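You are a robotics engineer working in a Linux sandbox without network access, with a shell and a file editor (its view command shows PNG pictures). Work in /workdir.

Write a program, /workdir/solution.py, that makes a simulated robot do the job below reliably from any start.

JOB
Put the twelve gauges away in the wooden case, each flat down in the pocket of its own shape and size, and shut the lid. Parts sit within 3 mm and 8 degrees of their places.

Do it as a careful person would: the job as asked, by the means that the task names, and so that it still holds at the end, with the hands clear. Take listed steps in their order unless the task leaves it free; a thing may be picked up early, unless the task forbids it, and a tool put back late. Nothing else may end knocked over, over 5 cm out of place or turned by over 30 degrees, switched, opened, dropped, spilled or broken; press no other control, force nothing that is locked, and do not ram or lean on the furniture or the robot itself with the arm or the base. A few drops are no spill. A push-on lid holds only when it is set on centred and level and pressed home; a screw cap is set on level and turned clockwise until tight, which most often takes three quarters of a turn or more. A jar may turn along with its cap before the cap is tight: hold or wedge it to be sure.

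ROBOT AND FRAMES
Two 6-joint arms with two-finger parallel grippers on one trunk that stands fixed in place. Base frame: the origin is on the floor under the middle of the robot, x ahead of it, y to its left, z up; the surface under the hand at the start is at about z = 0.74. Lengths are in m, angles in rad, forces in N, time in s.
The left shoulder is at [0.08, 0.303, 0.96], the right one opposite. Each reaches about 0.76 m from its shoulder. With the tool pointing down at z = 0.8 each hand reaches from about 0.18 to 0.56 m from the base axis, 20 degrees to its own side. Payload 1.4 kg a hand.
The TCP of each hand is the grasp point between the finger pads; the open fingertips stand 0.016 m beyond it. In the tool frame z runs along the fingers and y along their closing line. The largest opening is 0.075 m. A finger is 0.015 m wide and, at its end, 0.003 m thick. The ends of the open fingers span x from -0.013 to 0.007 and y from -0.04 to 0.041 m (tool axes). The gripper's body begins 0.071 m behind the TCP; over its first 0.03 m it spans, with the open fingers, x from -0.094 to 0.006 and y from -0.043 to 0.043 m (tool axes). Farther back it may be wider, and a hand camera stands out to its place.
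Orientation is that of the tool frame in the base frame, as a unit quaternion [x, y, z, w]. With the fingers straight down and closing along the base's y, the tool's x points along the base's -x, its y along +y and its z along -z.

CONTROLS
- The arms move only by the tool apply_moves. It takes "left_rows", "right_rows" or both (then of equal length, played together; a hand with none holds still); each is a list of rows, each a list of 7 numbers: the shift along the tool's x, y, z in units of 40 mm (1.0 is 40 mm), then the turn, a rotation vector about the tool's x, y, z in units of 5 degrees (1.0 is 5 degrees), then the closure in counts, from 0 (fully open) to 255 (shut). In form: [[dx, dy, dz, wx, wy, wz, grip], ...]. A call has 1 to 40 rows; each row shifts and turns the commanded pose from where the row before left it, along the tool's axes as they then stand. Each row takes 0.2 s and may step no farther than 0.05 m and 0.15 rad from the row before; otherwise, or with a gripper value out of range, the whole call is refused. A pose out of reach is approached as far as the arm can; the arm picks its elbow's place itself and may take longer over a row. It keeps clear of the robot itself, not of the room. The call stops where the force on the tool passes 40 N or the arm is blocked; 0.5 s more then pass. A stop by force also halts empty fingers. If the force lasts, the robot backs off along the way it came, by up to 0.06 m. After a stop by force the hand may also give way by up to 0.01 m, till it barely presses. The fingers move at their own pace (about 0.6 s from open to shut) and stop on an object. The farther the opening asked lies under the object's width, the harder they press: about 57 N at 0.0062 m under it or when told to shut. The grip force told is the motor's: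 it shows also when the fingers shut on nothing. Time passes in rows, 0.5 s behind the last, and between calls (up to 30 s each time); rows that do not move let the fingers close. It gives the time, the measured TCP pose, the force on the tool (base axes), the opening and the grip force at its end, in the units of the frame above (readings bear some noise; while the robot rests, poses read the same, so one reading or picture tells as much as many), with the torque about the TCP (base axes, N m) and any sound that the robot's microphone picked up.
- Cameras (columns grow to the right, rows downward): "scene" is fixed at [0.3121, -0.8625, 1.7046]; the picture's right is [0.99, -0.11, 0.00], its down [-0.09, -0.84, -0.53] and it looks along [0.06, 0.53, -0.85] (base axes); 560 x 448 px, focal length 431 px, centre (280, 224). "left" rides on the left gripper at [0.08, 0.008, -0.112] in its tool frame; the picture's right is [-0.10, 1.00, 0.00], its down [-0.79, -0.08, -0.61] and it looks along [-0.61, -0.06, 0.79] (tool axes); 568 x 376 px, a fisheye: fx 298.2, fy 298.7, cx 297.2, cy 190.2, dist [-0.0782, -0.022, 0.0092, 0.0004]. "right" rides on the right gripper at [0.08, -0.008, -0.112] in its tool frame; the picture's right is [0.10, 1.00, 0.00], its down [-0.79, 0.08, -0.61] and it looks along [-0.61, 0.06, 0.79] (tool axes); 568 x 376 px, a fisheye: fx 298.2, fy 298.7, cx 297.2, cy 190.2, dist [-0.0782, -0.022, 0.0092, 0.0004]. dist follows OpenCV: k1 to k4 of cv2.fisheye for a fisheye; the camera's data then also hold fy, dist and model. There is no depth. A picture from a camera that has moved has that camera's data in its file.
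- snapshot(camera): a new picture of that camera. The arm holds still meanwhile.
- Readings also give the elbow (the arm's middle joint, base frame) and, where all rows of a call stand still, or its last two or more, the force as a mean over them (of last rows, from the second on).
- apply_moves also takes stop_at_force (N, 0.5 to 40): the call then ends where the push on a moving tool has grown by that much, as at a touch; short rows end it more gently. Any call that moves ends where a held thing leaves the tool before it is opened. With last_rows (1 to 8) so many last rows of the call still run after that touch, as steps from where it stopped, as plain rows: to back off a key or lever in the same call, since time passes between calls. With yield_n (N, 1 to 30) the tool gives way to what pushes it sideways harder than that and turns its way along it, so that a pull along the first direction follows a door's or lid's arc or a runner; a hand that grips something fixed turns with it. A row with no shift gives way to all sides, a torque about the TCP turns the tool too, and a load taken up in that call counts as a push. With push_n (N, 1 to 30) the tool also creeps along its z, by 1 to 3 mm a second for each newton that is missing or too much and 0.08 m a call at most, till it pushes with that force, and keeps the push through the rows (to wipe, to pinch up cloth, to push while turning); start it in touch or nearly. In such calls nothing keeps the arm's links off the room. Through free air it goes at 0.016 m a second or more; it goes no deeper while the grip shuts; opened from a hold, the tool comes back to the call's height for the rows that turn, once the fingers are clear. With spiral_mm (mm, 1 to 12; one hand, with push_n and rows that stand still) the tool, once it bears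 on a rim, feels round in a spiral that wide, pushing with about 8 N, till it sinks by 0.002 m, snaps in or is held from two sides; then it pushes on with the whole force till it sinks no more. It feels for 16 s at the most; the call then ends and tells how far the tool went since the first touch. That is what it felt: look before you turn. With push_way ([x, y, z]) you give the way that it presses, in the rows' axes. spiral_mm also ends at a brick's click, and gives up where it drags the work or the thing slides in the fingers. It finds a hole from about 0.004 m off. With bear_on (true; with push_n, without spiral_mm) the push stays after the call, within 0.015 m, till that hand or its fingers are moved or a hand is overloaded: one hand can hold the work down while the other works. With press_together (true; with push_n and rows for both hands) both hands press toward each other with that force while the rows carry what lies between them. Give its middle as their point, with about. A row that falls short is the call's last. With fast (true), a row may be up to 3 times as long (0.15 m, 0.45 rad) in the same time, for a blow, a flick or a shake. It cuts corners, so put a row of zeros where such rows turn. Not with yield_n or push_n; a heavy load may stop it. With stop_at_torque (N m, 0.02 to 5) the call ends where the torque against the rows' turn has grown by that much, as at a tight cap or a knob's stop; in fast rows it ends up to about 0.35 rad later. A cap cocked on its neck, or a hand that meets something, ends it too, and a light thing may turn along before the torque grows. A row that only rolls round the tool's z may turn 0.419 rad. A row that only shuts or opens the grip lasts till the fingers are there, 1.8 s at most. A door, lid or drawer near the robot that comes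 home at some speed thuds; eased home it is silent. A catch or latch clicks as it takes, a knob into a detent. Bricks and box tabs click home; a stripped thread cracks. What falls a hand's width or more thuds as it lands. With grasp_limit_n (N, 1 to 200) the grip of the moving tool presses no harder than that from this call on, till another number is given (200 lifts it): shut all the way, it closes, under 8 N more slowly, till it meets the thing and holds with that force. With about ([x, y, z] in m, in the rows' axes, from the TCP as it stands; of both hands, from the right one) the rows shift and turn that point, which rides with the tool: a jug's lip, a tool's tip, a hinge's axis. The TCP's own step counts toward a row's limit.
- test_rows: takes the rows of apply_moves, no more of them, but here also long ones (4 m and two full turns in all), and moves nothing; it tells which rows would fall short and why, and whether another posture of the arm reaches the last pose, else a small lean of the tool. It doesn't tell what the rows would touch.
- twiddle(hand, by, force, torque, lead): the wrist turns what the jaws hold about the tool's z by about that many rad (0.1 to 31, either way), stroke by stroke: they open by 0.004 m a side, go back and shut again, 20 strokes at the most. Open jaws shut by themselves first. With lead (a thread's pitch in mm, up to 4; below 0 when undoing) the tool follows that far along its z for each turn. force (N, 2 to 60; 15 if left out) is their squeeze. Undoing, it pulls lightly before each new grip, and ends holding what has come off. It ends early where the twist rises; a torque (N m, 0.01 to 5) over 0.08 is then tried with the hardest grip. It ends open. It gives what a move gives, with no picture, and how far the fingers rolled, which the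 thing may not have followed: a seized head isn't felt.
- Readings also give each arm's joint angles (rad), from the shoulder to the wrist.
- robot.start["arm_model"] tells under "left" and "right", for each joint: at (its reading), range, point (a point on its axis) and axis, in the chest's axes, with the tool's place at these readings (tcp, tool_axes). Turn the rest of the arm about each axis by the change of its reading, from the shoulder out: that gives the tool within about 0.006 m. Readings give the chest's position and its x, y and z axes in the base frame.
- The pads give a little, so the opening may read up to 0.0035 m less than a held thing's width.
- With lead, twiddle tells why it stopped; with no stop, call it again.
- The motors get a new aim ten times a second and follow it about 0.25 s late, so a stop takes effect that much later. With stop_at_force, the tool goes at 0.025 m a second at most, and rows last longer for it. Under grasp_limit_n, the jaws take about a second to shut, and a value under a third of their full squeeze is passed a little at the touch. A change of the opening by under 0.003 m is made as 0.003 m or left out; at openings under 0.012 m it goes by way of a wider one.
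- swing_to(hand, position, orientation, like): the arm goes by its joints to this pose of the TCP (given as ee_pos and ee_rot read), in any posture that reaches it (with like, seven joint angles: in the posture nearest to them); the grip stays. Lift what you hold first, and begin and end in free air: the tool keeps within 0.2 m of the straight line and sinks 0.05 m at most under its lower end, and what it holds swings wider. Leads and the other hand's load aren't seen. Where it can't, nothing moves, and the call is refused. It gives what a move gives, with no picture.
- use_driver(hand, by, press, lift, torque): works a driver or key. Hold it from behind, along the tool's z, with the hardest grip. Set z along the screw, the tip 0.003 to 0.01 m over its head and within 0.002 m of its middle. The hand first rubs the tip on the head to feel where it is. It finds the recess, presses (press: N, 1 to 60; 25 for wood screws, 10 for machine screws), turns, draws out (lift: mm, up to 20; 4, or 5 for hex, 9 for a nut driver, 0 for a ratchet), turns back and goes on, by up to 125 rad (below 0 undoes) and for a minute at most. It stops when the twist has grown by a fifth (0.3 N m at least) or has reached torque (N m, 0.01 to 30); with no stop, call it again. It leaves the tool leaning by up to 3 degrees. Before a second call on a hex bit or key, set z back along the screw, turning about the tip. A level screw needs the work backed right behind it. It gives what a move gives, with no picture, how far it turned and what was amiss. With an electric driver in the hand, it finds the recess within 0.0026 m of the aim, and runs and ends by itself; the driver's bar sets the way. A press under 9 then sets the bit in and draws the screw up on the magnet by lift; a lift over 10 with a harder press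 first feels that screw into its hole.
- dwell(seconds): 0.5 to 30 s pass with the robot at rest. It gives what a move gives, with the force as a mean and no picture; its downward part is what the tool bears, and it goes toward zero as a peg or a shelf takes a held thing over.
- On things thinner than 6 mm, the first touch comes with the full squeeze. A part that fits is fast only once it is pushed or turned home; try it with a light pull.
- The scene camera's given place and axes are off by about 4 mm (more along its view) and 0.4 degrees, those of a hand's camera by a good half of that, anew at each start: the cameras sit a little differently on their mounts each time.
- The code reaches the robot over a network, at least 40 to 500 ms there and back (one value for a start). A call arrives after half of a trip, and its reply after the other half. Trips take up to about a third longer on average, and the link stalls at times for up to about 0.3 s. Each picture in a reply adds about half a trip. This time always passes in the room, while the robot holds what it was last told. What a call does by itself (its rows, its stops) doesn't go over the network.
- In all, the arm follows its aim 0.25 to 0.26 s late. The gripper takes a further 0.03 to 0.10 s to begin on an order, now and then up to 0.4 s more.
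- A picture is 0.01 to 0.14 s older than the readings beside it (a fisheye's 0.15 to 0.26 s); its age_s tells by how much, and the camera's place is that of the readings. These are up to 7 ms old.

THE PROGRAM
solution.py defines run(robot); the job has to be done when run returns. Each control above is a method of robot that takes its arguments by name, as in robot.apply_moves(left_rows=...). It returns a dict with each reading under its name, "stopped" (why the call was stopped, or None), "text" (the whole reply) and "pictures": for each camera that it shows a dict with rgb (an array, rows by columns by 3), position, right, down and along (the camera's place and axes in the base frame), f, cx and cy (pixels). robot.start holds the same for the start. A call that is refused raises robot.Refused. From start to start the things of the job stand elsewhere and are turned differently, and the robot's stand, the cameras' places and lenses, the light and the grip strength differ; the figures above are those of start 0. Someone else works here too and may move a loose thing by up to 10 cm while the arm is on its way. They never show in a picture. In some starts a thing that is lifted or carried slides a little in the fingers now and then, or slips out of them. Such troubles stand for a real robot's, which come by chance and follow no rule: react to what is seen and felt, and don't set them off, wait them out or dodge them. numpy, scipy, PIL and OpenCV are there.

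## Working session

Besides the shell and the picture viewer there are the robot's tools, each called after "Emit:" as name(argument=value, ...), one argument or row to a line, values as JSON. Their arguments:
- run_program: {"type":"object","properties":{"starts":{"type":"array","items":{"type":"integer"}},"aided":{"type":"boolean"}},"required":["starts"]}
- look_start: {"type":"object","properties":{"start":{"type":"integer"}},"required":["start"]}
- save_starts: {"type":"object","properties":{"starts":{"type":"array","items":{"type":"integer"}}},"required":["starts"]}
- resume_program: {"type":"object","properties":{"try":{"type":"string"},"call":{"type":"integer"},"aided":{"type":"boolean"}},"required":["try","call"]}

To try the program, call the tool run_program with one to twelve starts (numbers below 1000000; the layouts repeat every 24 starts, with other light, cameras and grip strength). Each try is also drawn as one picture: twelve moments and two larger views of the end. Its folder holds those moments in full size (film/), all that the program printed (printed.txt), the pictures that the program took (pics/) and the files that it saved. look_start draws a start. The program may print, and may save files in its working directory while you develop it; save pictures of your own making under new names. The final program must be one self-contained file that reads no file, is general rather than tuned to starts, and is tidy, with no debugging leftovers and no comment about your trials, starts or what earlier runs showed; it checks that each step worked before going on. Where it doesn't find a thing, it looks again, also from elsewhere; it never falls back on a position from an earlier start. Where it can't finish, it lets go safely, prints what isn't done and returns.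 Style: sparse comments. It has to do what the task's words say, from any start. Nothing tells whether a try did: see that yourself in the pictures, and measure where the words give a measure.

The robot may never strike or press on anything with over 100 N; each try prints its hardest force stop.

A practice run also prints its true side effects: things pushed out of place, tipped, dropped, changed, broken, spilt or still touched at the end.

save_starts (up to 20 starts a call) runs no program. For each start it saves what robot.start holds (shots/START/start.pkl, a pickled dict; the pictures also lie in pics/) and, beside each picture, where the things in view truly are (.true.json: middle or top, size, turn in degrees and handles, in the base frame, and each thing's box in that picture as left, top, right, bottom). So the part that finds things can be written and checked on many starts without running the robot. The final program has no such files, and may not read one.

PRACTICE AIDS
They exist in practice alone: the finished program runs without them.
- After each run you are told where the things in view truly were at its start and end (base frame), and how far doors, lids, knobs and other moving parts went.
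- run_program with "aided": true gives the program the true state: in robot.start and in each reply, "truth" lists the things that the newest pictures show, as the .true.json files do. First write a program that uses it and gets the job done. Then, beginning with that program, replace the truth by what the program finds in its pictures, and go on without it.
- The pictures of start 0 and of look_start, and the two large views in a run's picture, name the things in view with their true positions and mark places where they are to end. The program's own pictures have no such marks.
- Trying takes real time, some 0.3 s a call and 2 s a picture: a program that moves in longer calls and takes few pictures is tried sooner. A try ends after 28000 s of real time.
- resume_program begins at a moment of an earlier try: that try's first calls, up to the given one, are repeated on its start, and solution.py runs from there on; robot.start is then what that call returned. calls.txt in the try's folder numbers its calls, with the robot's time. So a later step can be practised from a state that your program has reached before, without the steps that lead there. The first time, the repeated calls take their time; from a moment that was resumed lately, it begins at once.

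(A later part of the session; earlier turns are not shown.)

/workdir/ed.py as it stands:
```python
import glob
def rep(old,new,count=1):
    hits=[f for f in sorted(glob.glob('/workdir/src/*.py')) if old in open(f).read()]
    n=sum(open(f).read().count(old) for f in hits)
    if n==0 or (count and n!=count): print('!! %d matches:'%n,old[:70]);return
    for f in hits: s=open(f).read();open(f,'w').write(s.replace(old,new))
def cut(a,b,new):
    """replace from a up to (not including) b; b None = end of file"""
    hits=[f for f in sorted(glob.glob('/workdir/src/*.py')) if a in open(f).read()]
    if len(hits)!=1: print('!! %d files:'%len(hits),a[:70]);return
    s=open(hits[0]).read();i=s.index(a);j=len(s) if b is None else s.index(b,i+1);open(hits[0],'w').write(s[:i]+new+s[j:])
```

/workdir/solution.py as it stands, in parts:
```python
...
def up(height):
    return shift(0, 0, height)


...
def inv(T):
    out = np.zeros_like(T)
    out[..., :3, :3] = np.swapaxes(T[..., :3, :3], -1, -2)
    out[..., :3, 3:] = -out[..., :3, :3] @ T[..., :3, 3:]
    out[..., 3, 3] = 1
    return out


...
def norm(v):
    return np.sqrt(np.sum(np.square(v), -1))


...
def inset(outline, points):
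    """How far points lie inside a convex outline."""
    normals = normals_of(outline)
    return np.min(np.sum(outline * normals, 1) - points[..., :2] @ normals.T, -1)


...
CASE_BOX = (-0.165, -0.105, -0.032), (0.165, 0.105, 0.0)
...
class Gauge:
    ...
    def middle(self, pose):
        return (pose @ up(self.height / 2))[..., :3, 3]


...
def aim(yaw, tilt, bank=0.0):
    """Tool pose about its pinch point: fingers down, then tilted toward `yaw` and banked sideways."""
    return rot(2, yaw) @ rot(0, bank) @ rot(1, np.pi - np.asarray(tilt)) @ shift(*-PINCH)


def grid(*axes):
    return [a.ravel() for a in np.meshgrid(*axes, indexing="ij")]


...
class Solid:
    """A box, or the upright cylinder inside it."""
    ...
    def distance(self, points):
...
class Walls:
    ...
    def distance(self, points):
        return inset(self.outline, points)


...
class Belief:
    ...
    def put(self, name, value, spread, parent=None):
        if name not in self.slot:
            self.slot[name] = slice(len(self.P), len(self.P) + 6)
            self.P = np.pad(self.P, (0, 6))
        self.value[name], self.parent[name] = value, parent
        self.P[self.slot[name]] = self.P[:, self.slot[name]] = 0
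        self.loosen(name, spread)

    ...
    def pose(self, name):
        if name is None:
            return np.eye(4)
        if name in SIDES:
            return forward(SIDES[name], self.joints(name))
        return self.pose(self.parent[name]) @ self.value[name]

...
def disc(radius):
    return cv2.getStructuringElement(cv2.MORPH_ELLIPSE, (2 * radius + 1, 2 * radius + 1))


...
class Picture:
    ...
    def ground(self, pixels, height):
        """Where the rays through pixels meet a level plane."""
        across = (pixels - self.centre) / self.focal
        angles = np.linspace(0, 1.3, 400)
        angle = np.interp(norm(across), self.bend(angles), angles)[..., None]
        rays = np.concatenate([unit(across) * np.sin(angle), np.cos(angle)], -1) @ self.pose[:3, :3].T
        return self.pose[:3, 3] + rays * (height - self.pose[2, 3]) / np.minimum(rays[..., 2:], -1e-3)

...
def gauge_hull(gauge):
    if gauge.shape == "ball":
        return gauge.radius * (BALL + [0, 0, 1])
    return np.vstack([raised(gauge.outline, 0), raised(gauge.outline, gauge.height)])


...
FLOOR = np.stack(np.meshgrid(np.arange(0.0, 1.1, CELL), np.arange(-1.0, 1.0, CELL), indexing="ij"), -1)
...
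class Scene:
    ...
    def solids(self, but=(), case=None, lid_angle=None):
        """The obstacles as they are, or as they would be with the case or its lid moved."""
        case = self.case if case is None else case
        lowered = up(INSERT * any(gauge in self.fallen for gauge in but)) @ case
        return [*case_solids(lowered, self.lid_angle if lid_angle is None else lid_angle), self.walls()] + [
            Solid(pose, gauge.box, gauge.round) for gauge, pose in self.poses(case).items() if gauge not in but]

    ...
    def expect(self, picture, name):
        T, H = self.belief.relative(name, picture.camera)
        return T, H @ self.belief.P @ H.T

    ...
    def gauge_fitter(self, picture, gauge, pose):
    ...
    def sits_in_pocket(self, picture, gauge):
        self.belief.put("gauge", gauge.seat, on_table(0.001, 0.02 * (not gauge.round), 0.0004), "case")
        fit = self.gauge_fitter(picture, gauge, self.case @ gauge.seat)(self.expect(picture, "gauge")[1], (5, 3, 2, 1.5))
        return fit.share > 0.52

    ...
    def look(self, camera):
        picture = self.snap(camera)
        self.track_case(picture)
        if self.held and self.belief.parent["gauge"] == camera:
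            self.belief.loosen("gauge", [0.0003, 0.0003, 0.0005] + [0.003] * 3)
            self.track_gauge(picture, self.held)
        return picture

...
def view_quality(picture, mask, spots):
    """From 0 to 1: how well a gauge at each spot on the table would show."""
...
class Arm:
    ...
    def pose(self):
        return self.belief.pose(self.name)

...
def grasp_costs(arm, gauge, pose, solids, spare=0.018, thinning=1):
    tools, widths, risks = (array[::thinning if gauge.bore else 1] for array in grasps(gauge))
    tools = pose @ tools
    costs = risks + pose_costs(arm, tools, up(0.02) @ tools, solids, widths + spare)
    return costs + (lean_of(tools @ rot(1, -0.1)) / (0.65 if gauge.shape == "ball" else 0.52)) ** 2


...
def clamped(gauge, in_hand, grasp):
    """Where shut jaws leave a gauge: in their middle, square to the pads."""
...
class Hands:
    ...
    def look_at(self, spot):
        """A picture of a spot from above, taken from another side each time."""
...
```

```bash
cd /workdir && cat src/g_handling.py
```

```text
# ---------------------------------------------------------------- handling gauges

UP = np.array([0.0, 0.0, 1.0])
GRASP_TOLERANCE = np.array([0.003, 0.003, 0.002, 0.03, 0.04, 0.04])


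@functools.cache
def grasps(gauge):
    """Tool poses in the gauge's frame, their widths and their risks; those of a column are alike by symmetry."""
    count, sphere = {1: 2, 2: 4}.get(gauge.turns, gauge.turns), gauge.shape == "ball"
    # Tilt and bank in degrees; millimetres by which the grasp is shallower than usual, and off the middle.
    if sphere:
        styles = [grid(np.arange(-36, 57, 4), (-25, 0, 25), 0, 0), grid((-12, 12), 0, 4, 0),
                  grid(np.arange(48, 61, 2), (-12, 0, 12), (3, 7), 0)]
    else:
        styles = [grid(np.arange(-36, 57, 4), 0, 0, 0), grid((44, 48, 52, 54, 56), 0, 4, 0),
                  grid((-40, -36, -30), 0, 2, 0 if gauge.bore else (7, 14))]
    yaws, (tilt, bank, short, off) = np.radians(np.c_[:count] * 360 / count + 30 * (count == 6)), np.hstack(styles)
    lifts = np.where(sphere, gauge.radius, 0.0215 - short / 1000 * np.cos(np.radians(tilt)))
    tools = (flat(gauge.balance, 0, 0, yaws) @ shift(off / 1000, 0, lifts)
             @ aim(0, np.radians(tilt), np.radians(bank)) @ up(-short / 1000))
    widths = np.ptp(np.c_[-np.sin(yaws), np.cos(yaws)] @ gauge.outline.T, axis=1, keepdims=True).round(4)
    shape = (-1, 1) if sphere else (gauge.turns, -1)
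    return tools.reshape(*shape, 4, 4), *(array.reshape(shape) for array in np.broadcast_arrays(widths, short / 4 + off / 7))


def pose_costs(arm, tools, before, solids, opening):
    """How awkward each tool pose is to take, coming from a pose before it; infinite where it cannot be done."""
    q, earlier = inverse(arm.side, tools), inverse(arm.side, before)
    possible = arm.reaches(q) & arm.reaches(earlier, 0.03)
    costs, opening = np.full(possible.shape, np.inf), np.broadcast_to(np.minimum(opening, WIDE), possible.shape)
    for width in np.unique(opening[possible]):
        some, space = possible & (opening == width), Space(arm, solids, width)
        gap = np.minimum(space.clearance(q[some]), space.clearance(earlier[some]) + 0.004)
        costs[some] = np.where(gap > 0, 4 * np.exp(-gap.clip(0) / 0.003), np.inf)
    low, high = arm.limits
    strain = np.exp(-np.minimum(q - low, high - q).clip(0) / 0.08).sum(-1)
    return costs + strain + 0.3 * q[..., 4] ** 2 + 0.1 * q[..., 5] ** 2


def grasp_costs(arm, gauge, pose, solids, spare=0.018, thinning=1):
    tools, widths, risks = (array[::thinning if gauge.bore else 1] for array in grasps(gauge))
    tools = pose @ tools
    costs = risks + pose_costs(arm, tools, up(0.02) @ tools, solids, widths + spare)
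    return costs + (lean_of(tools @ rot(1, -0.1)) / (0.65 if gauge.shape == "ball" else 0.52)) ** 2


def pocket_costs(arm, gauge, case, solids, thinning=1):
    return grasp_costs(arm, gauge, case @ gauge.seat, [Solid(up(-0.006 * (gauge.shape == "ball")) @ case, CASE_BOX)] + solids[1:], 0.009, thinning)


def laid(gauge, poses):
    """The poses, moved up or down till the gauge just touches the table."""
    return up(TABLE - carry(poses, gauge_hull(gauge))[..., 2].min(-1)) @ poses


def clamped(gauge, in_hand, grasp):
    """Where shut jaws leave a gauge: in their middle, square to the pads."""
    middle = up(gauge.height / 2)
    centred = in_hand @ middle
    centred[1, 3] = 0
    centred[:3, :3] = cv2.Rodrigues(np.cross((in_hand @ grasp)[:3, 1], [0, 1, 0]))[0] @ in_hand[:3, :3]
    return centred @ inv(middle)


def plausible(heights, low, high):
    return 1 / (1 + ((heights - heights.clip(low, high)) / 0.001) ** 2) ** 2


class Hands:
    def __init__(self, scene):
        self.scene, self.belief, self.arms = scene, scene.belief, list(scene.arms.values())
        self.arm, self.kind = self.arms[0], None

    def other(self, arm):
        return self.arms[arm is self.arms[0]]

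    def space(self, arm, but=()):
        held = self.scene.held
        load = load_balls(held, self.belief.value["gauge"]) if held and arm is self.arm else None
        return Space(arm, self.scene.solids(but), arm.asked_opening or arm.opening, load, self.other(arm).q)

    def park(self, *arms):
        for arm in arms or (self.arm, self.other(self.arm)):
            if np.abs(arm.q - PARKED[arm.side]).max() > 0.1:
                arm.travel(self.space(arm), PARKED[arm.side])

    def go(self, arm, pose, pace=1.0):
        self.park(self.other(arm))
        self.arm = arm
        arm.travel(self.space(arm), arm.solve(pose), pace)

    def viewpoints(self, arm, spots):
        """Poses to look from, how well each shows the spots, and how much it shows of the case."""
        swing, out, height, tilt, turn = grid(np.arange(-1.2, 1.1, 0.3), [0.22, 0.32, 0.42, 0.52, 0.62], [0.9, 1.04],
                                              [-0.2, 0.15, 0.5, 0.85], [-1.5, 0, 1.5])
        q = inverse(arm.side, flat(*shoulder(arm.side)[:2], 0, arm.side * swing) @ shift(out, 0, height)
                    @ aim(0, tilt) @ rot(2, turn))
        q = q[arm.reaches(q, -0.03)]
        q = q[self.space(arm).headroom(q) > MARGIN + 0.003]
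        picture, case, lid = self.scene.open_view[arm.name], self.scene.case_hulls(), self.scene.lid_hulls()
        pockets = carry(self.scene.case, np.array([gauge.seat[:3, 3] for gauge in GAUGES]))[:, :2]
        for pose in forward(arm.side, RANDOM.permutation(q)[:90]):
            picture.pose = pose @ self.belief.value[arm.camera]
            inside = (inv(self.belief.pose("lid")) @ picture.pose)[2, 3] < 0.03
            yield (arm, pose, view_quality(picture, picture.without(case), spots),
                   view_quality(picture, picture.without(lid), pockets).mean() * (1 if inside else 0.3))

    def look_from(self, arm, pose, opening=WIDE):
        arm.asked_opening = opening
        self.go(arm, pose)
        picture = self.scene.look(arm.name)
        self.scene.survey(picture)
        return picture

    def look_at(self, spot):
        """A picture of a spot from above, taken from another side each time."""
        yaw, tilt, back = grid(np.arange(-6, 7) * 0.4, np.arange(-2, 4) * 0.25, [0.1, 0.14, 0.2])
        tools = shift(*spot[:2], self.scene.level(spot)) @ aim(yaw, tilt) @ shift(0.02, 0, -back)
        costs = np.array([pose_costs(arm, tools, up(-0.02) @ tools, self.scene.solids(), WIDE) + (arm is not self.arm)
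                          for arm in self.arms]) + 4 * tilt ** 2 + 15 * back + RANDOM.uniform(0, 4, len(tools))
        if costs.min() == np.inf:
            return self.scene.look("scene")
        side, index = np.unravel_index(costs.argmin(), costs.shape)
        return self.look_from(self.arms[side], tools[index])

    def find_lost(self, gauge, spots):
        scene = self.scene
        for spot in spots:
            pose = scene.seek(self.look_at(spot), gauge, spot)
            log('== seek', gauge.name, pose is not None and (pose[2, 2].round(2), true_offset(gauge, inv(scene.case) @ shift(*gauge.middle(pose)) @ up(-gauge.height / 2))))
            if pose is not None:
                scene.adopt(gauge, pose)
                return

    def search(self):
        """Look for missing gauges where they were lost, all over the table, and on the case."""
        scene = self.scene
        for gauge, place in list(scene.lost.items()):
            self.find_lost(gauge, [place] * 2)
        self.search_table()
        for gauge in scene.lost.keys() - scene.certain:
            hunches = [scene.lying[gauge][:3, 3]] if gauge in scene.lying else []
            self.find_lost(gauge, [*hunches, *carry(scene.case, np.outer([-0.1, 0, 0.1], [1, 0, 0]))])

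    def search_table(self):
        """Look at the parts of the table not yet seen well, the most telling view first."""
        scene = self.scene

        def settled():
            return scene.certain.issuperset(scene.unseated)

        if settled() and all(scene.calibrated(view) for view in scene.open_view.values()):
            return
        self.park()
        scene.survey(scene.look("scene"))
        cells = np.zeros(scene.covered.shape, bool)
        cells[::3, ::3] = True
        cells &= (inset(scene.table, FLOOR) > 0.02) & (norm(np.abs(FLOOR) - shoulder(1)[:2]) < 0.74)
        views = [view for arm in self.arms for view in self.viewpoints(arm, FLOOR[cells])]
        for arm in self.arms:
            for view in sorted((view for view in views if view[0] is arm), key=lambda view: -view[3])[:3]:
                if not scene.calibrated(scene.open_view[arm.name]):
                    self.look_from(*view[:2])
        for _ in range(12):
            gains = [np.maximum(quality.clip(0, 0.7) - scene.covered[cells], 0).sum() * min(1, 0.6 + of_case)
                     * (1 if arm is self.arm else 0.6) for arm, _, quality, of_case in views]
            if settled() or max(gains, default=0) < 8:
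                return
            self.look_from(*views.pop(np.argmax(gains))[:2])

    def way_out(self, arm, tool, distance, but=()):
        """The shift by which the tool best leaves a pose, or comes to it."""
        back = -tool[:3, 2]
        ways = np.array([UP, back + UP, back, back - 0.35 * UP, [1, 0, 0.6]])
        ways = distance * unit(ways - np.outer(ways @ tool[:3, 1], tool[:3, 1]))
        q = inverse(arm.side, shift(*ways.T) @ tool)
        gaps = Space(arm, self.scene.solids(but), arm.asked_opening or arm.opening).clearance(q)
        return ways[np.argmax(np.minimum(gaps, 0.012) + arm.reaches(q, 0.03) - 0.0005 * np.arange(len(ways)))]

    def close_in(self, arm, target, away, observe, tolerance=GRASP_TOLERANCE):
        """Bring the open hand to a target that each new picture pins down better."""
        goal = target()
        for attempt in range(4):
            if norm((arm.pose - arm.aimed)[:3, 3]) > 0.02:
                raise Trouble("something holds the hand up")
            arm.approach(goal, unit(away) * (0.014 if attempt else 0.03), pace=0.07)
            observe(self.scene.look(arm.name))
            miss = to_vector(inv(arm.pose) @ target())
            log('  miss', miss * 1e3)
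            if np.all(np.abs(miss) < tolerance):
                return
            goal = arm.aimed @ from_vector(miss * min(0.85, 0.008 / norm(miss[:3])))
        if np.any(np.abs(miss) > 2 * tolerance):
            raise Trouble("the hand does not get to its place")

    def pick(self, arm, gauge, kind):
        row = np.argmin(grasp_costs(arm, gauge, self.scene.lying[gauge], self.scene.solids([gauge]))[:, kind])
        self.take(arm, gauge, *(array[row, kind] for array in grasps(gauge)[:2]))
        self.kind = kind

    def take(self, arm, gauge, grasp, width):
        scene, belief, planned, self.kind = self.scene, self.belief, self.scene.lying[gauge], None
        arm.asked_opening = narrow = min(WIDE, width + 0.02)
        away = self.way_out(arm, planned @ grasp, 0.03 + gauge.height / 2, [gauge])
        above = shift(*away) @ planned @ grasp
        roomy = Space(arm, scene.solids([gauge]), WIDE).clearance(arm.solve(above[None]))[0] > 0.014
        picture = self.look_from(arm, above, WIDE if roomy else narrow)
        found = scene.lying.get(gauge)
        if found is None or norm((found - planned)[:3, 3]) > 0.015:
            scene.distrust(planned[:3, 3], 0.15)
            raise Trouble(f"the {gauge.name} is not where it was")
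        turn = wrap(yaw_of(found) - yaw_of(planned), 2 * np.pi / gauge.turns) * (not gauge.round)
        if abs(turn) > 0.2:
            raise Trouble(f"the {gauge.name} is turned another way")
        found = shift(*(found - planned)[:3, 3]) @ planned @ rot(2, turn)
        belief.put("gauge", found, scene.leeway(gauge, found))
        if not scene.track_gauge(picture, gauge):
            scene.lose(gauge, gauge.middle(found))
            raise Trouble(f"the {gauge.name} is not to be seen")
        arm.asked_opening = narrow
        self.close_in(arm, lambda: belief.pose("gauge") @ grasp, away, lambda view: scene.track_gauge(view, gauge))
        arm.jaws(0)
        log('  grip', (arm.opening - width) * 1e3)
        if not -0.0036 < arm.opening - width < 0.002:
            scene.lose(gauge, gauge.middle(found))
            raise Trouble(f"the grip on the {gauge.name} is not its width")
        belief.put("gauge", clamped(gauge, inv(arm.pose) @ belief.pose("gauge"), grasp),
                   [0.001, 0.001, 0.0012] + [0.015 * (gauge.shape != "ball")] * 2 + [0.012 * (not gauge.round)], arm.name)
        scene.held = gauge
        scene.forget(gauge, found[:3, 3])
        arm.exert(gauge.weight * UP)
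        arm.follow(arm.solve([up(0.008) @ arm.pose, shift(*away) @ arm.pose]), 0.3)
        self.check_grip()

    def check_grip(self):
        if self.arm.opening < 0.015:
            raise Trouble(f"the {self.scene.held.name} has slipped out")

    def look_at_load(self):
        self.check_grip()
        return self.scene.look(self.arm.name)

    def carry_to(self, pose, costs, height):
        """Take the held gauge over a place; gives that place, turned to suit the hand."""
        gauge, in_hand = self.scene.held, self.belief.value["gauge"]
        planned = grasps(gauge)[0][np.argmin(costs[:, self.kind]), self.kind]
        if gauge.shape == "ball":
            in_hand = shift(*((in_hand - inv(planned)) @ up(gauge.radius))[:3, 3]) @ inv(planned)
            self.belief.put("gauge", in_hand, [0.0015] * 3 + [0] * 3, self.arm.name)
        turn = yaw_of(planned @ in_hand)
        pose = pose @ rot(2, turn - wrap(turn, 2 * np.pi / gauge.turns))
        self.go(self.arm, self.holding(pose, height), 0.35 if gauge.shape == "ball" else 0.7)
        return pose

    def holding(self, pose, height=0.0):
        """The tool pose that has the held gauge at some height over a place."""
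        return up(height) @ pose @ inv(self.belief.value["gauge"])

    def lower(self, goal, beyond=0.0):
        self.arm.approach(goal, 0.012 * UP, beyond)

    def let_go(self):
        arm, gauge = self.arm, self.scene.held
        self.scene.held = None
        arm.exert()
        arm.slide(arm.pose, 0.1)
        arm.jaws(arm.opening + 0.009)
        arm.slide(shift(*self.way_out(arm, arm.pose, 0.028 + gauge.height / 2, [gauge])) @ arm.pose, 0.25)

    def set_down(self, spot):
        scene, arm, gauge = self.scene, self.arm, self.scene.held
        spot = self.carry_to(spot, grasp_costs(arm, gauge, spot, scene.solids(), 0.009), 0.022)
        scene.survey(self.look_at_load())
        if min(solid.distance((spot @ up(0.01))[:3, 3]) for solid in scene.solids()) < gauge.radius + 0.004:
            raise Trouble("the place on the table is taken")
        self.lower(self.holding(spot), 0.004)
        self.look_at_load()
        log('  set down', to_vector(inv(spot) @ self.belief.pose("gauge")) * 1e3, (arm.pose - arm.aimed)[2, 3] * 1e3)
        if self.belief.pose("gauge")[2, 3] > TABLE + 0.001:
            arm.slide(up(-0.006) @ arm.aimed, 0.05)
        reached = self.belief.pose("gauge")
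        scene.remember(gauge, flat(*reached[:2, 3], TABLE, yaw_of(reached)))
        self.let_go()

    def landing_costs(self, arm, gauge, landings, holds, width):
        tools = landings[:, None] @ holds
        return pose_costs(arm, tools, up(0.02) @ tools, self.scene.solids([gauge]), width + 0.009)

    def lay_down(self, landing):
        """Leave the held gauge on the table in any attitude; it will have to be looked for."""
        gauge = self.scene.held
        self.go(self.arm, self.holding(landing, 0.022), 0.7)
        self.look_at_load()
        self.lower(self.holding(landing), 0.002)
        self.let_go()
        self.scene.lose(gauge, gauge.middle(landing))

    def unload(self, spots):
        gauge, pose = self.scene.held, self.belief.pose("gauge")
        landings = laid(gauge, spots @ shift(*-gauge.middle(pose)) @ pose)
        costs = self.landing_costs(self.arm, gauge, landings, inv(pose) @ self.arm.pose, self.arm.opening)
        self.lay_down(landings[costs.argmin()])

    def turn_over(self, gauge, spots):
        """Give a toppled gauge most of a quarter turn toward its foot, or else bring it where that can be done."""
        pose = self.scene.lying[gauge]
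        axes = np.vstack([np.eye(3), -np.eye(3)])
        top = axes[np.argmax(axes @ pose[2, :3])]
        axis = max((a for a in axes if not a @ top and not (a[0] and gauge.turns == 1)),
                   key=lambda a: np.cross(top, a) @ [0.3, 0, 1])
        frame = shift(gauge.balance, 0, gauge.height / 2)
        frame[:3, :3] = np.c_[np.cross(axis, top), axis, top]
        holds, width = frame @ aim(*grid([0, np.pi], np.radians(np.arange(-36, 57, 4)))), np.ptp(gauge_hull(gauge) @ axis)
        landings = laid(gauge, np.vstack([spots[:30] @ rot(1, turn) @ inv(frame) for turn in (1.2, 0)]))
        costs = np.array([self.landing_costs(arm, gauge, pose[None], holds, width + 0.009)
                          + self.landing_costs(arm, gauge, landings, holds, width) for arm in self.arms])
        costs[:, len(landings) // 2:] += 12
        if costs.min() == np.inf:
            raise Trouble(f"the {gauge.name} cannot be turned over")
        side, landing, hold = np.unravel_index(costs.argmin(), costs.shape)
        log('== turn over', gauge.name, top, axis, landing, hold, costs.min())
        self.take(self.arms[side], gauge, holds[hold], width)
        self.lay_down(landings[landing])

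    def insert(self):
        scene, arm, gauge = self.scene, self.arm, self.scene.held
        costs = pocket_costs(arm, gauge, scene.case, scene.solids())
        seat = inv(scene.case) @ self.carry_to(scene.case @ gauge.seat, costs, gauge.depth + 0.02)
        self.look_at_load()
        for _ in range(2):
            self.lower(self.holding(scene.case @ seat, gauge.depth + 0.006))
            self.look_at_load()
            log('  rehearsal', to_vector(inv(scene.case @ seat @ up(gauge.depth + 0.006)) @ self.belief.pose("gauge")) * 1e3)
            if self.seek_pocket(seat):
                scene.seated.add(gauge)
                self.let_go()
                place = (scene.case @ seat)[:3, 3]
                if scene.sits_in_pocket(scene.look(arm.name), gauge) or scene.sits_in_pocket(self.look_at(place), gauge):
                    return
                scene.lose(gauge, place)
                break
        raise Trouble(f"the {gauge.name} does not go into its pocket")

    def press_down(self, floor):
        """Push the held gauge down for as long as it gives way; returns how far the command has gone."""
        height, pushed = np.inf, 0.0
        while pushed < 0.025 and floor < self.belief.pose("gauge")[2, 3] < height - 0.0008:
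            height, pushed = self.belief.pose("gauge")[2, 3], pushed + 0.009
            self.arm.push_on(up(-0.009))
            log('    pushed', (self.belief.pose("gauge")[2, 3] - np.array([height, floor])) * 1e3)
        return pushed

    def seek_pocket(self, seat):
        """Lower the held gauge till it sinks in. Each landing on the edge tells how far off it has been judged."""
        scene, arm, gauge = self.scene, self.arm, self.scene.held
        sight = unit(self.belief.relative(arm.camera, "gauge")[0][:3, 3])
        errors = 0.002 * RANDOM.standard_t(3, (500, 1)) * sight + 0.0005 * RANDOM.standard_t(3, (500, 3))
        odds, sphere = np.ones(len(errors)), gauge.shape == "ball"
        goal = arm.aimed @ inv(arm.pose) @ self.holding(scene.case @ seat, gauge.depth)
        for attempt in range(5):
            self.lower(goal, 0.005)
            touched = self.belief.pose("gauge")
            pushed = 0.005 + self.press_down(RIM + seat[2, 3] + (0.005 if sphere else 0.001))
            skid = (self.belief.pose("gauge") - touched)[:3, 3]
            self.check_grip()
            scene.track_case(scene.snap(arm.name))
            place = scene.case @ seat
            miss = to_vector(inv(place) @ self.belief.pose("gauge"))
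            landed = miss[:3] - errors
            propped = carry(arm.pose, FINGERTIP)[:, 2].min() < RIM + INSERT + 0.002
            fits = np.where(norm(landed[:, :2]) < 1.3 * PLAY, 0.8, 0.05)
            sunk = odds * fits * plausible(landed[:, 2], 0, 0.005 if propped else 0.002)
            odds = sunk + odds * (1 - fits) * plausible(landed[:, 2], gauge.depth - 0.002, gauge.depth)
            log('  down', attempt, miss * 1e3, true_offset(gauge, seat), propped, '%.2f' % (sunk.sum() / odds.sum()), skid @ place[:3, :2] * 1e3)
            if sunk.sum() > (0.8 - 0.12 * attempt) * odds.sum() or sphere and norm(miss[:3] / [0.005, 0.005, 0.012]) < 1:
                return True
            likeliest = errors[np.argmax((norm(errors[:, None, :2] - errors[:, :2]) < PLAY) @ odds)]
            miss[:3] -= likeliest + 0.8 * skid @ place[:3, :3]
            goal = place @ from_vector(-miss * [0.8, 0.8, 0, 0.3, 0.3, 0.7]) @ inv(place) @ up(pushed) @ arm.aimed
        return False

    def back_off(self):
        """Open the hand and take it clear of whatever it is near."""
        arm = self.arm
        arm.exert()
        arm.hold_here()
        if arm.opening > arm.asked_opening + 0.004:
            arm.jaws(arm.opening + 0.014)
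        if self.space(arm).headroom(arm.q[None])[0] < 0.011:
            arm.slide(shift(*self.way_out(arm, arm.pose, 0.035)) @ arm.pose)
```

```bash
cd /workdir && awk 'length>120 && !/log\(/ {print FILENAME": "$0}' src/[a-e]*.py src/[hi]*.py; grep -n "TO_FELT" src/*.py; head -30 src/a_geometry.py
```

```text
src/d_vision2.py:     found = picture.ground(centre + stride * np.array(np.unravel_index(scores.argmax(), scores.shape)) - reach, middle[2])
src/e_scene.py:             rough = sorted((fit(prior + wider, (6,), first) for first in np.column_stack(steps) @ strides), key=by_score)
src/e_scene.py:         fit = self.gauge_fitter(picture, gauge, self.case @ gauge.seat)(self.expect(picture, "gauge")[1], (5, 3, 2, 1.5))
src/e_scene.py:         turns = np.array([0.15 * free, 0.15 * free, 0.1 * (not gauge.round or pose[2, 2] < 0.5)]) * (gauge.shape != "ball")
src/e_scene.py:         loose = np.array([(layer + cv2.dilate(layer, disc(3))) / 2 + 0.15 * (layer != 0) for layer in evidence], np.float32)
src/e_scene.py:         self.covered = np.maximum(self.covered, view_quality(picture, mask, FLOOR.reshape(-1, 2)).reshape(self.covered.shape))
src/i_job.py:         return min(grasp_costs(arm, gauge, self.scene.lying[gauge], solids, thinning=2).min() for arm in self.hands.arms)
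src/i_job.py:         room = np.min([solid.distance(points) for solid in solids] + [inset(scene.table, points) + 0.015], 0) - gauge.radius
src/d_vision.py:102:ANY, TO_LIGHT, TO_FELT = np.array([[0, 0, 0], [0.4, 0.4, 0.4], [1, -0.7, 0]])
src/d_vision.py:155:    [loop(pocket_outline(gauge), INSERT, 0.008, TO_FELT) for gauge in GAUGES]
src/d_vision.py:156:    + [loop(polygon(gauge.bore - 0.0027, 14)[::-1] + gauge.pocket, INSERT, 0.008, TO_FELT)
"""Put twelve gauges into their pockets in the wooden case and shut the lid."""

import contextlib
import copy
import functools
import itertools
from dataclasses import dataclass

import cv2
import numpy as np
from scipy.optimize import least_squares, linear_sum_assignment
from scipy.sparse.csgraph import dijkstra
from scipy.spatial.transform import Rotation

RANDOM = np.random.default_rng(0)


class Trouble(Exception):
    """A step did not work out; the caller may look again and retry."""


# ---------------------------------------------------------------- frames

def rot(axis, angle):
    angle = np.asarray(angle, float)
    i, j = (axis + 1) % 3, (axis + 2) % 3
    T = np.zeros(angle.shape + (4, 4))
    T[..., axis, axis] = T[..., 3, 3] = 1
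    T[..., i, i] = T[..., j, j] = np.cos(angle)
    T[..., j, i] = np.sin(angle)
```

```bash
cd /workdir && python3 - <<'E'
from ed import *
rep('''    found = picture.ground(centre + stride * np.array(np.unravel_index(scores.argmax(), scores.shape)) - reach, middle[2])
''','''    peak = np.array(np.unravel_index(scores.argmax(), scores.shape))
    found = picture.ground(centre + stride * peak - reach, middle[2])
''')
rep('''            rough = sorted((fit(prior + wider, (6,), first) for first in np.column_stack(steps) @ strides), key=by_score)
''','''            firsts = np.column_stack(steps) @ strides
            rough = sorted((fit(prior + wider, (6,), first) for first in firsts), key=by_score)
''')
rep('''        fit = self.gauge_fitter(picture, gauge, self.case @ gauge.seat)(self.expect(picture, "gauge")[1], (5, 3, 2, 1.5))
''','''        prior = self.expect(picture, "gauge")[1]
        fit = self.gauge_fitter(picture, gauge, self.case @ gauge.seat)(prior, (5, 3, 2, 1.5))
''')
rep('''        turns = np.array([0.15 * free, 0.15 * free, 0.1 * (not gauge.round or pose[2, 2] < 0.5)]) * (gauge.shape != "ball")
''','''        spin = 0.1 * (not gauge.round or pose[2, 2] < 0.5)
        turns = np.array([0.15 * free, 0.15 * free, spin]) * (gauge.shape != "ball")
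''')
rep('''        loose = np.array([(layer + cv2.dilate(layer, disc(3))) / 2 + 0.15 * (layer != 0) for layer in evidence], np.float32)
''','''        loose = np.float32([(layer + cv2.dilate(layer, disc(3))) / 2 + 0.15 * (layer != 0) for layer in evidence])
''')
rep('''        self.covered = np.maximum(self.covered, view_quality(picture, mask, FLOOR.reshape(-1, 2)).reshape(self.covered.shape))
''','''        quality = view_quality(picture, mask, FLOOR.reshape(-1, 2))
        self.covered = np.maximum(self.covered, quality.reshape(self.covered.shape))
''')
rep('''        return min(grasp_costs(arm, gauge, self.scene.lying[gauge], solids, thinning=2).min() for arm in self.hands.arms)
''','''        pose = self.scene.lying[gauge]
        return min(grasp_costs(arm, gauge, pose, solids, thinning=2).min() for arm in self.hands.arms)
''')
rep('''        room = np.min([solid.distance(points) for solid in solids] + [inset(scene.table, points) + 0.015], 0) - gauge.radius
''','''        gaps = [solid.distance(points) for solid in solids] + [inset(scene.table, points) + 0.015]
        room = np.min(gaps, 0) - gauge.radius
''')
rep('''    shape = (-1, 1) if sphere else (gauge.turns, -1)
    return tools.reshape(*shape, 4, 4), *(array.reshape(shape) for array in np.broadcast_arrays(widths, short / 4 + off / 7))
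''','''    widths, risks = np.broadcast_arrays(widths, short / 4 + off / 7)
    shape = (-1, 1) if sphere else (gauge.turns, -1)
    return tools.reshape(*shape, 4, 4), widths.reshape(shape), risks.reshape(shape)
''')
rep('''    return grasp_costs(arm, gauge, case @ gauge.seat, [Solid(up(-0.006 * (gauge.shape == "ball")) @ case, CASE_BOX)] + solids[1:], 0.009, thinning)
''','''    body = Solid(up(-0.006 * (gauge.shape == "ball")) @ case, CASE_BOX)
    return grasp_costs(arm, gauge, case @ gauge.seat, [body] + solids[1:], 0.009, thinning)
''')
rep('''        belief.put("gauge", clamped(gauge, inv(arm.pose) @ belief.pose("gauge"), grasp),
                   [0.001, 0.001, 0.0012] + [0.015 * (gauge.shape != "ball")] * 2 + [0.012 * (not gauge.round)], arm.name)
''','''        spread = [0.001, 0.001, 0.0012] + [0.015 * (gauge.shape != "ball")] * 2 + [0.012 * (not gauge.round)]
        belief.put("gauge", clamped(gauge, inv(arm.pose) @ belief.pose("gauge"), grasp), spread, arm.name)
''')
rep('''        holds, width = frame @ aim(*grid([0, np.pi], np.radians(np.arange(-36, 57, 4)))), np.ptp(gauge_hull(gauge) @ axis)
''','''        holds = frame @ aim(*grid([0, np.pi], np.radians(np.arange(-36, 57, 4))))
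        width = np.ptp(gauge_hull(gauge) @ axis)
''')
rep('''                if scene.sits_in_pocket(scene.look(arm.name), gauge) or scene.sits_in_pocket(self.look_at(place), gauge):
''','''                if (scene.sits_in_pocket(scene.look(arm.name), gauge)
                        or scene.sits_in_pocket(self.look_at(place), gauge)):
''')
rep('''            if sunk.sum() > (0.8 - 0.12 * attempt) * odds.sum() or sphere and norm(miss[:3] / [0.005, 0.005, 0.012]) < 1:
''','''            rolls_in = sphere and norm(miss[:3] / [0.005, 0.005, 0.012]) < 1
            if rolls_in or sunk.sum() > (0.8 - 0.12 * attempt) * odds.sum():
''')
E
python3 final.py; cp -r src src_ctx8b; cp solution.py solution_018.py
```

```text
unused {'TO_FELT', 'run'}
2582 lines; long: [(1597, 125)]
```

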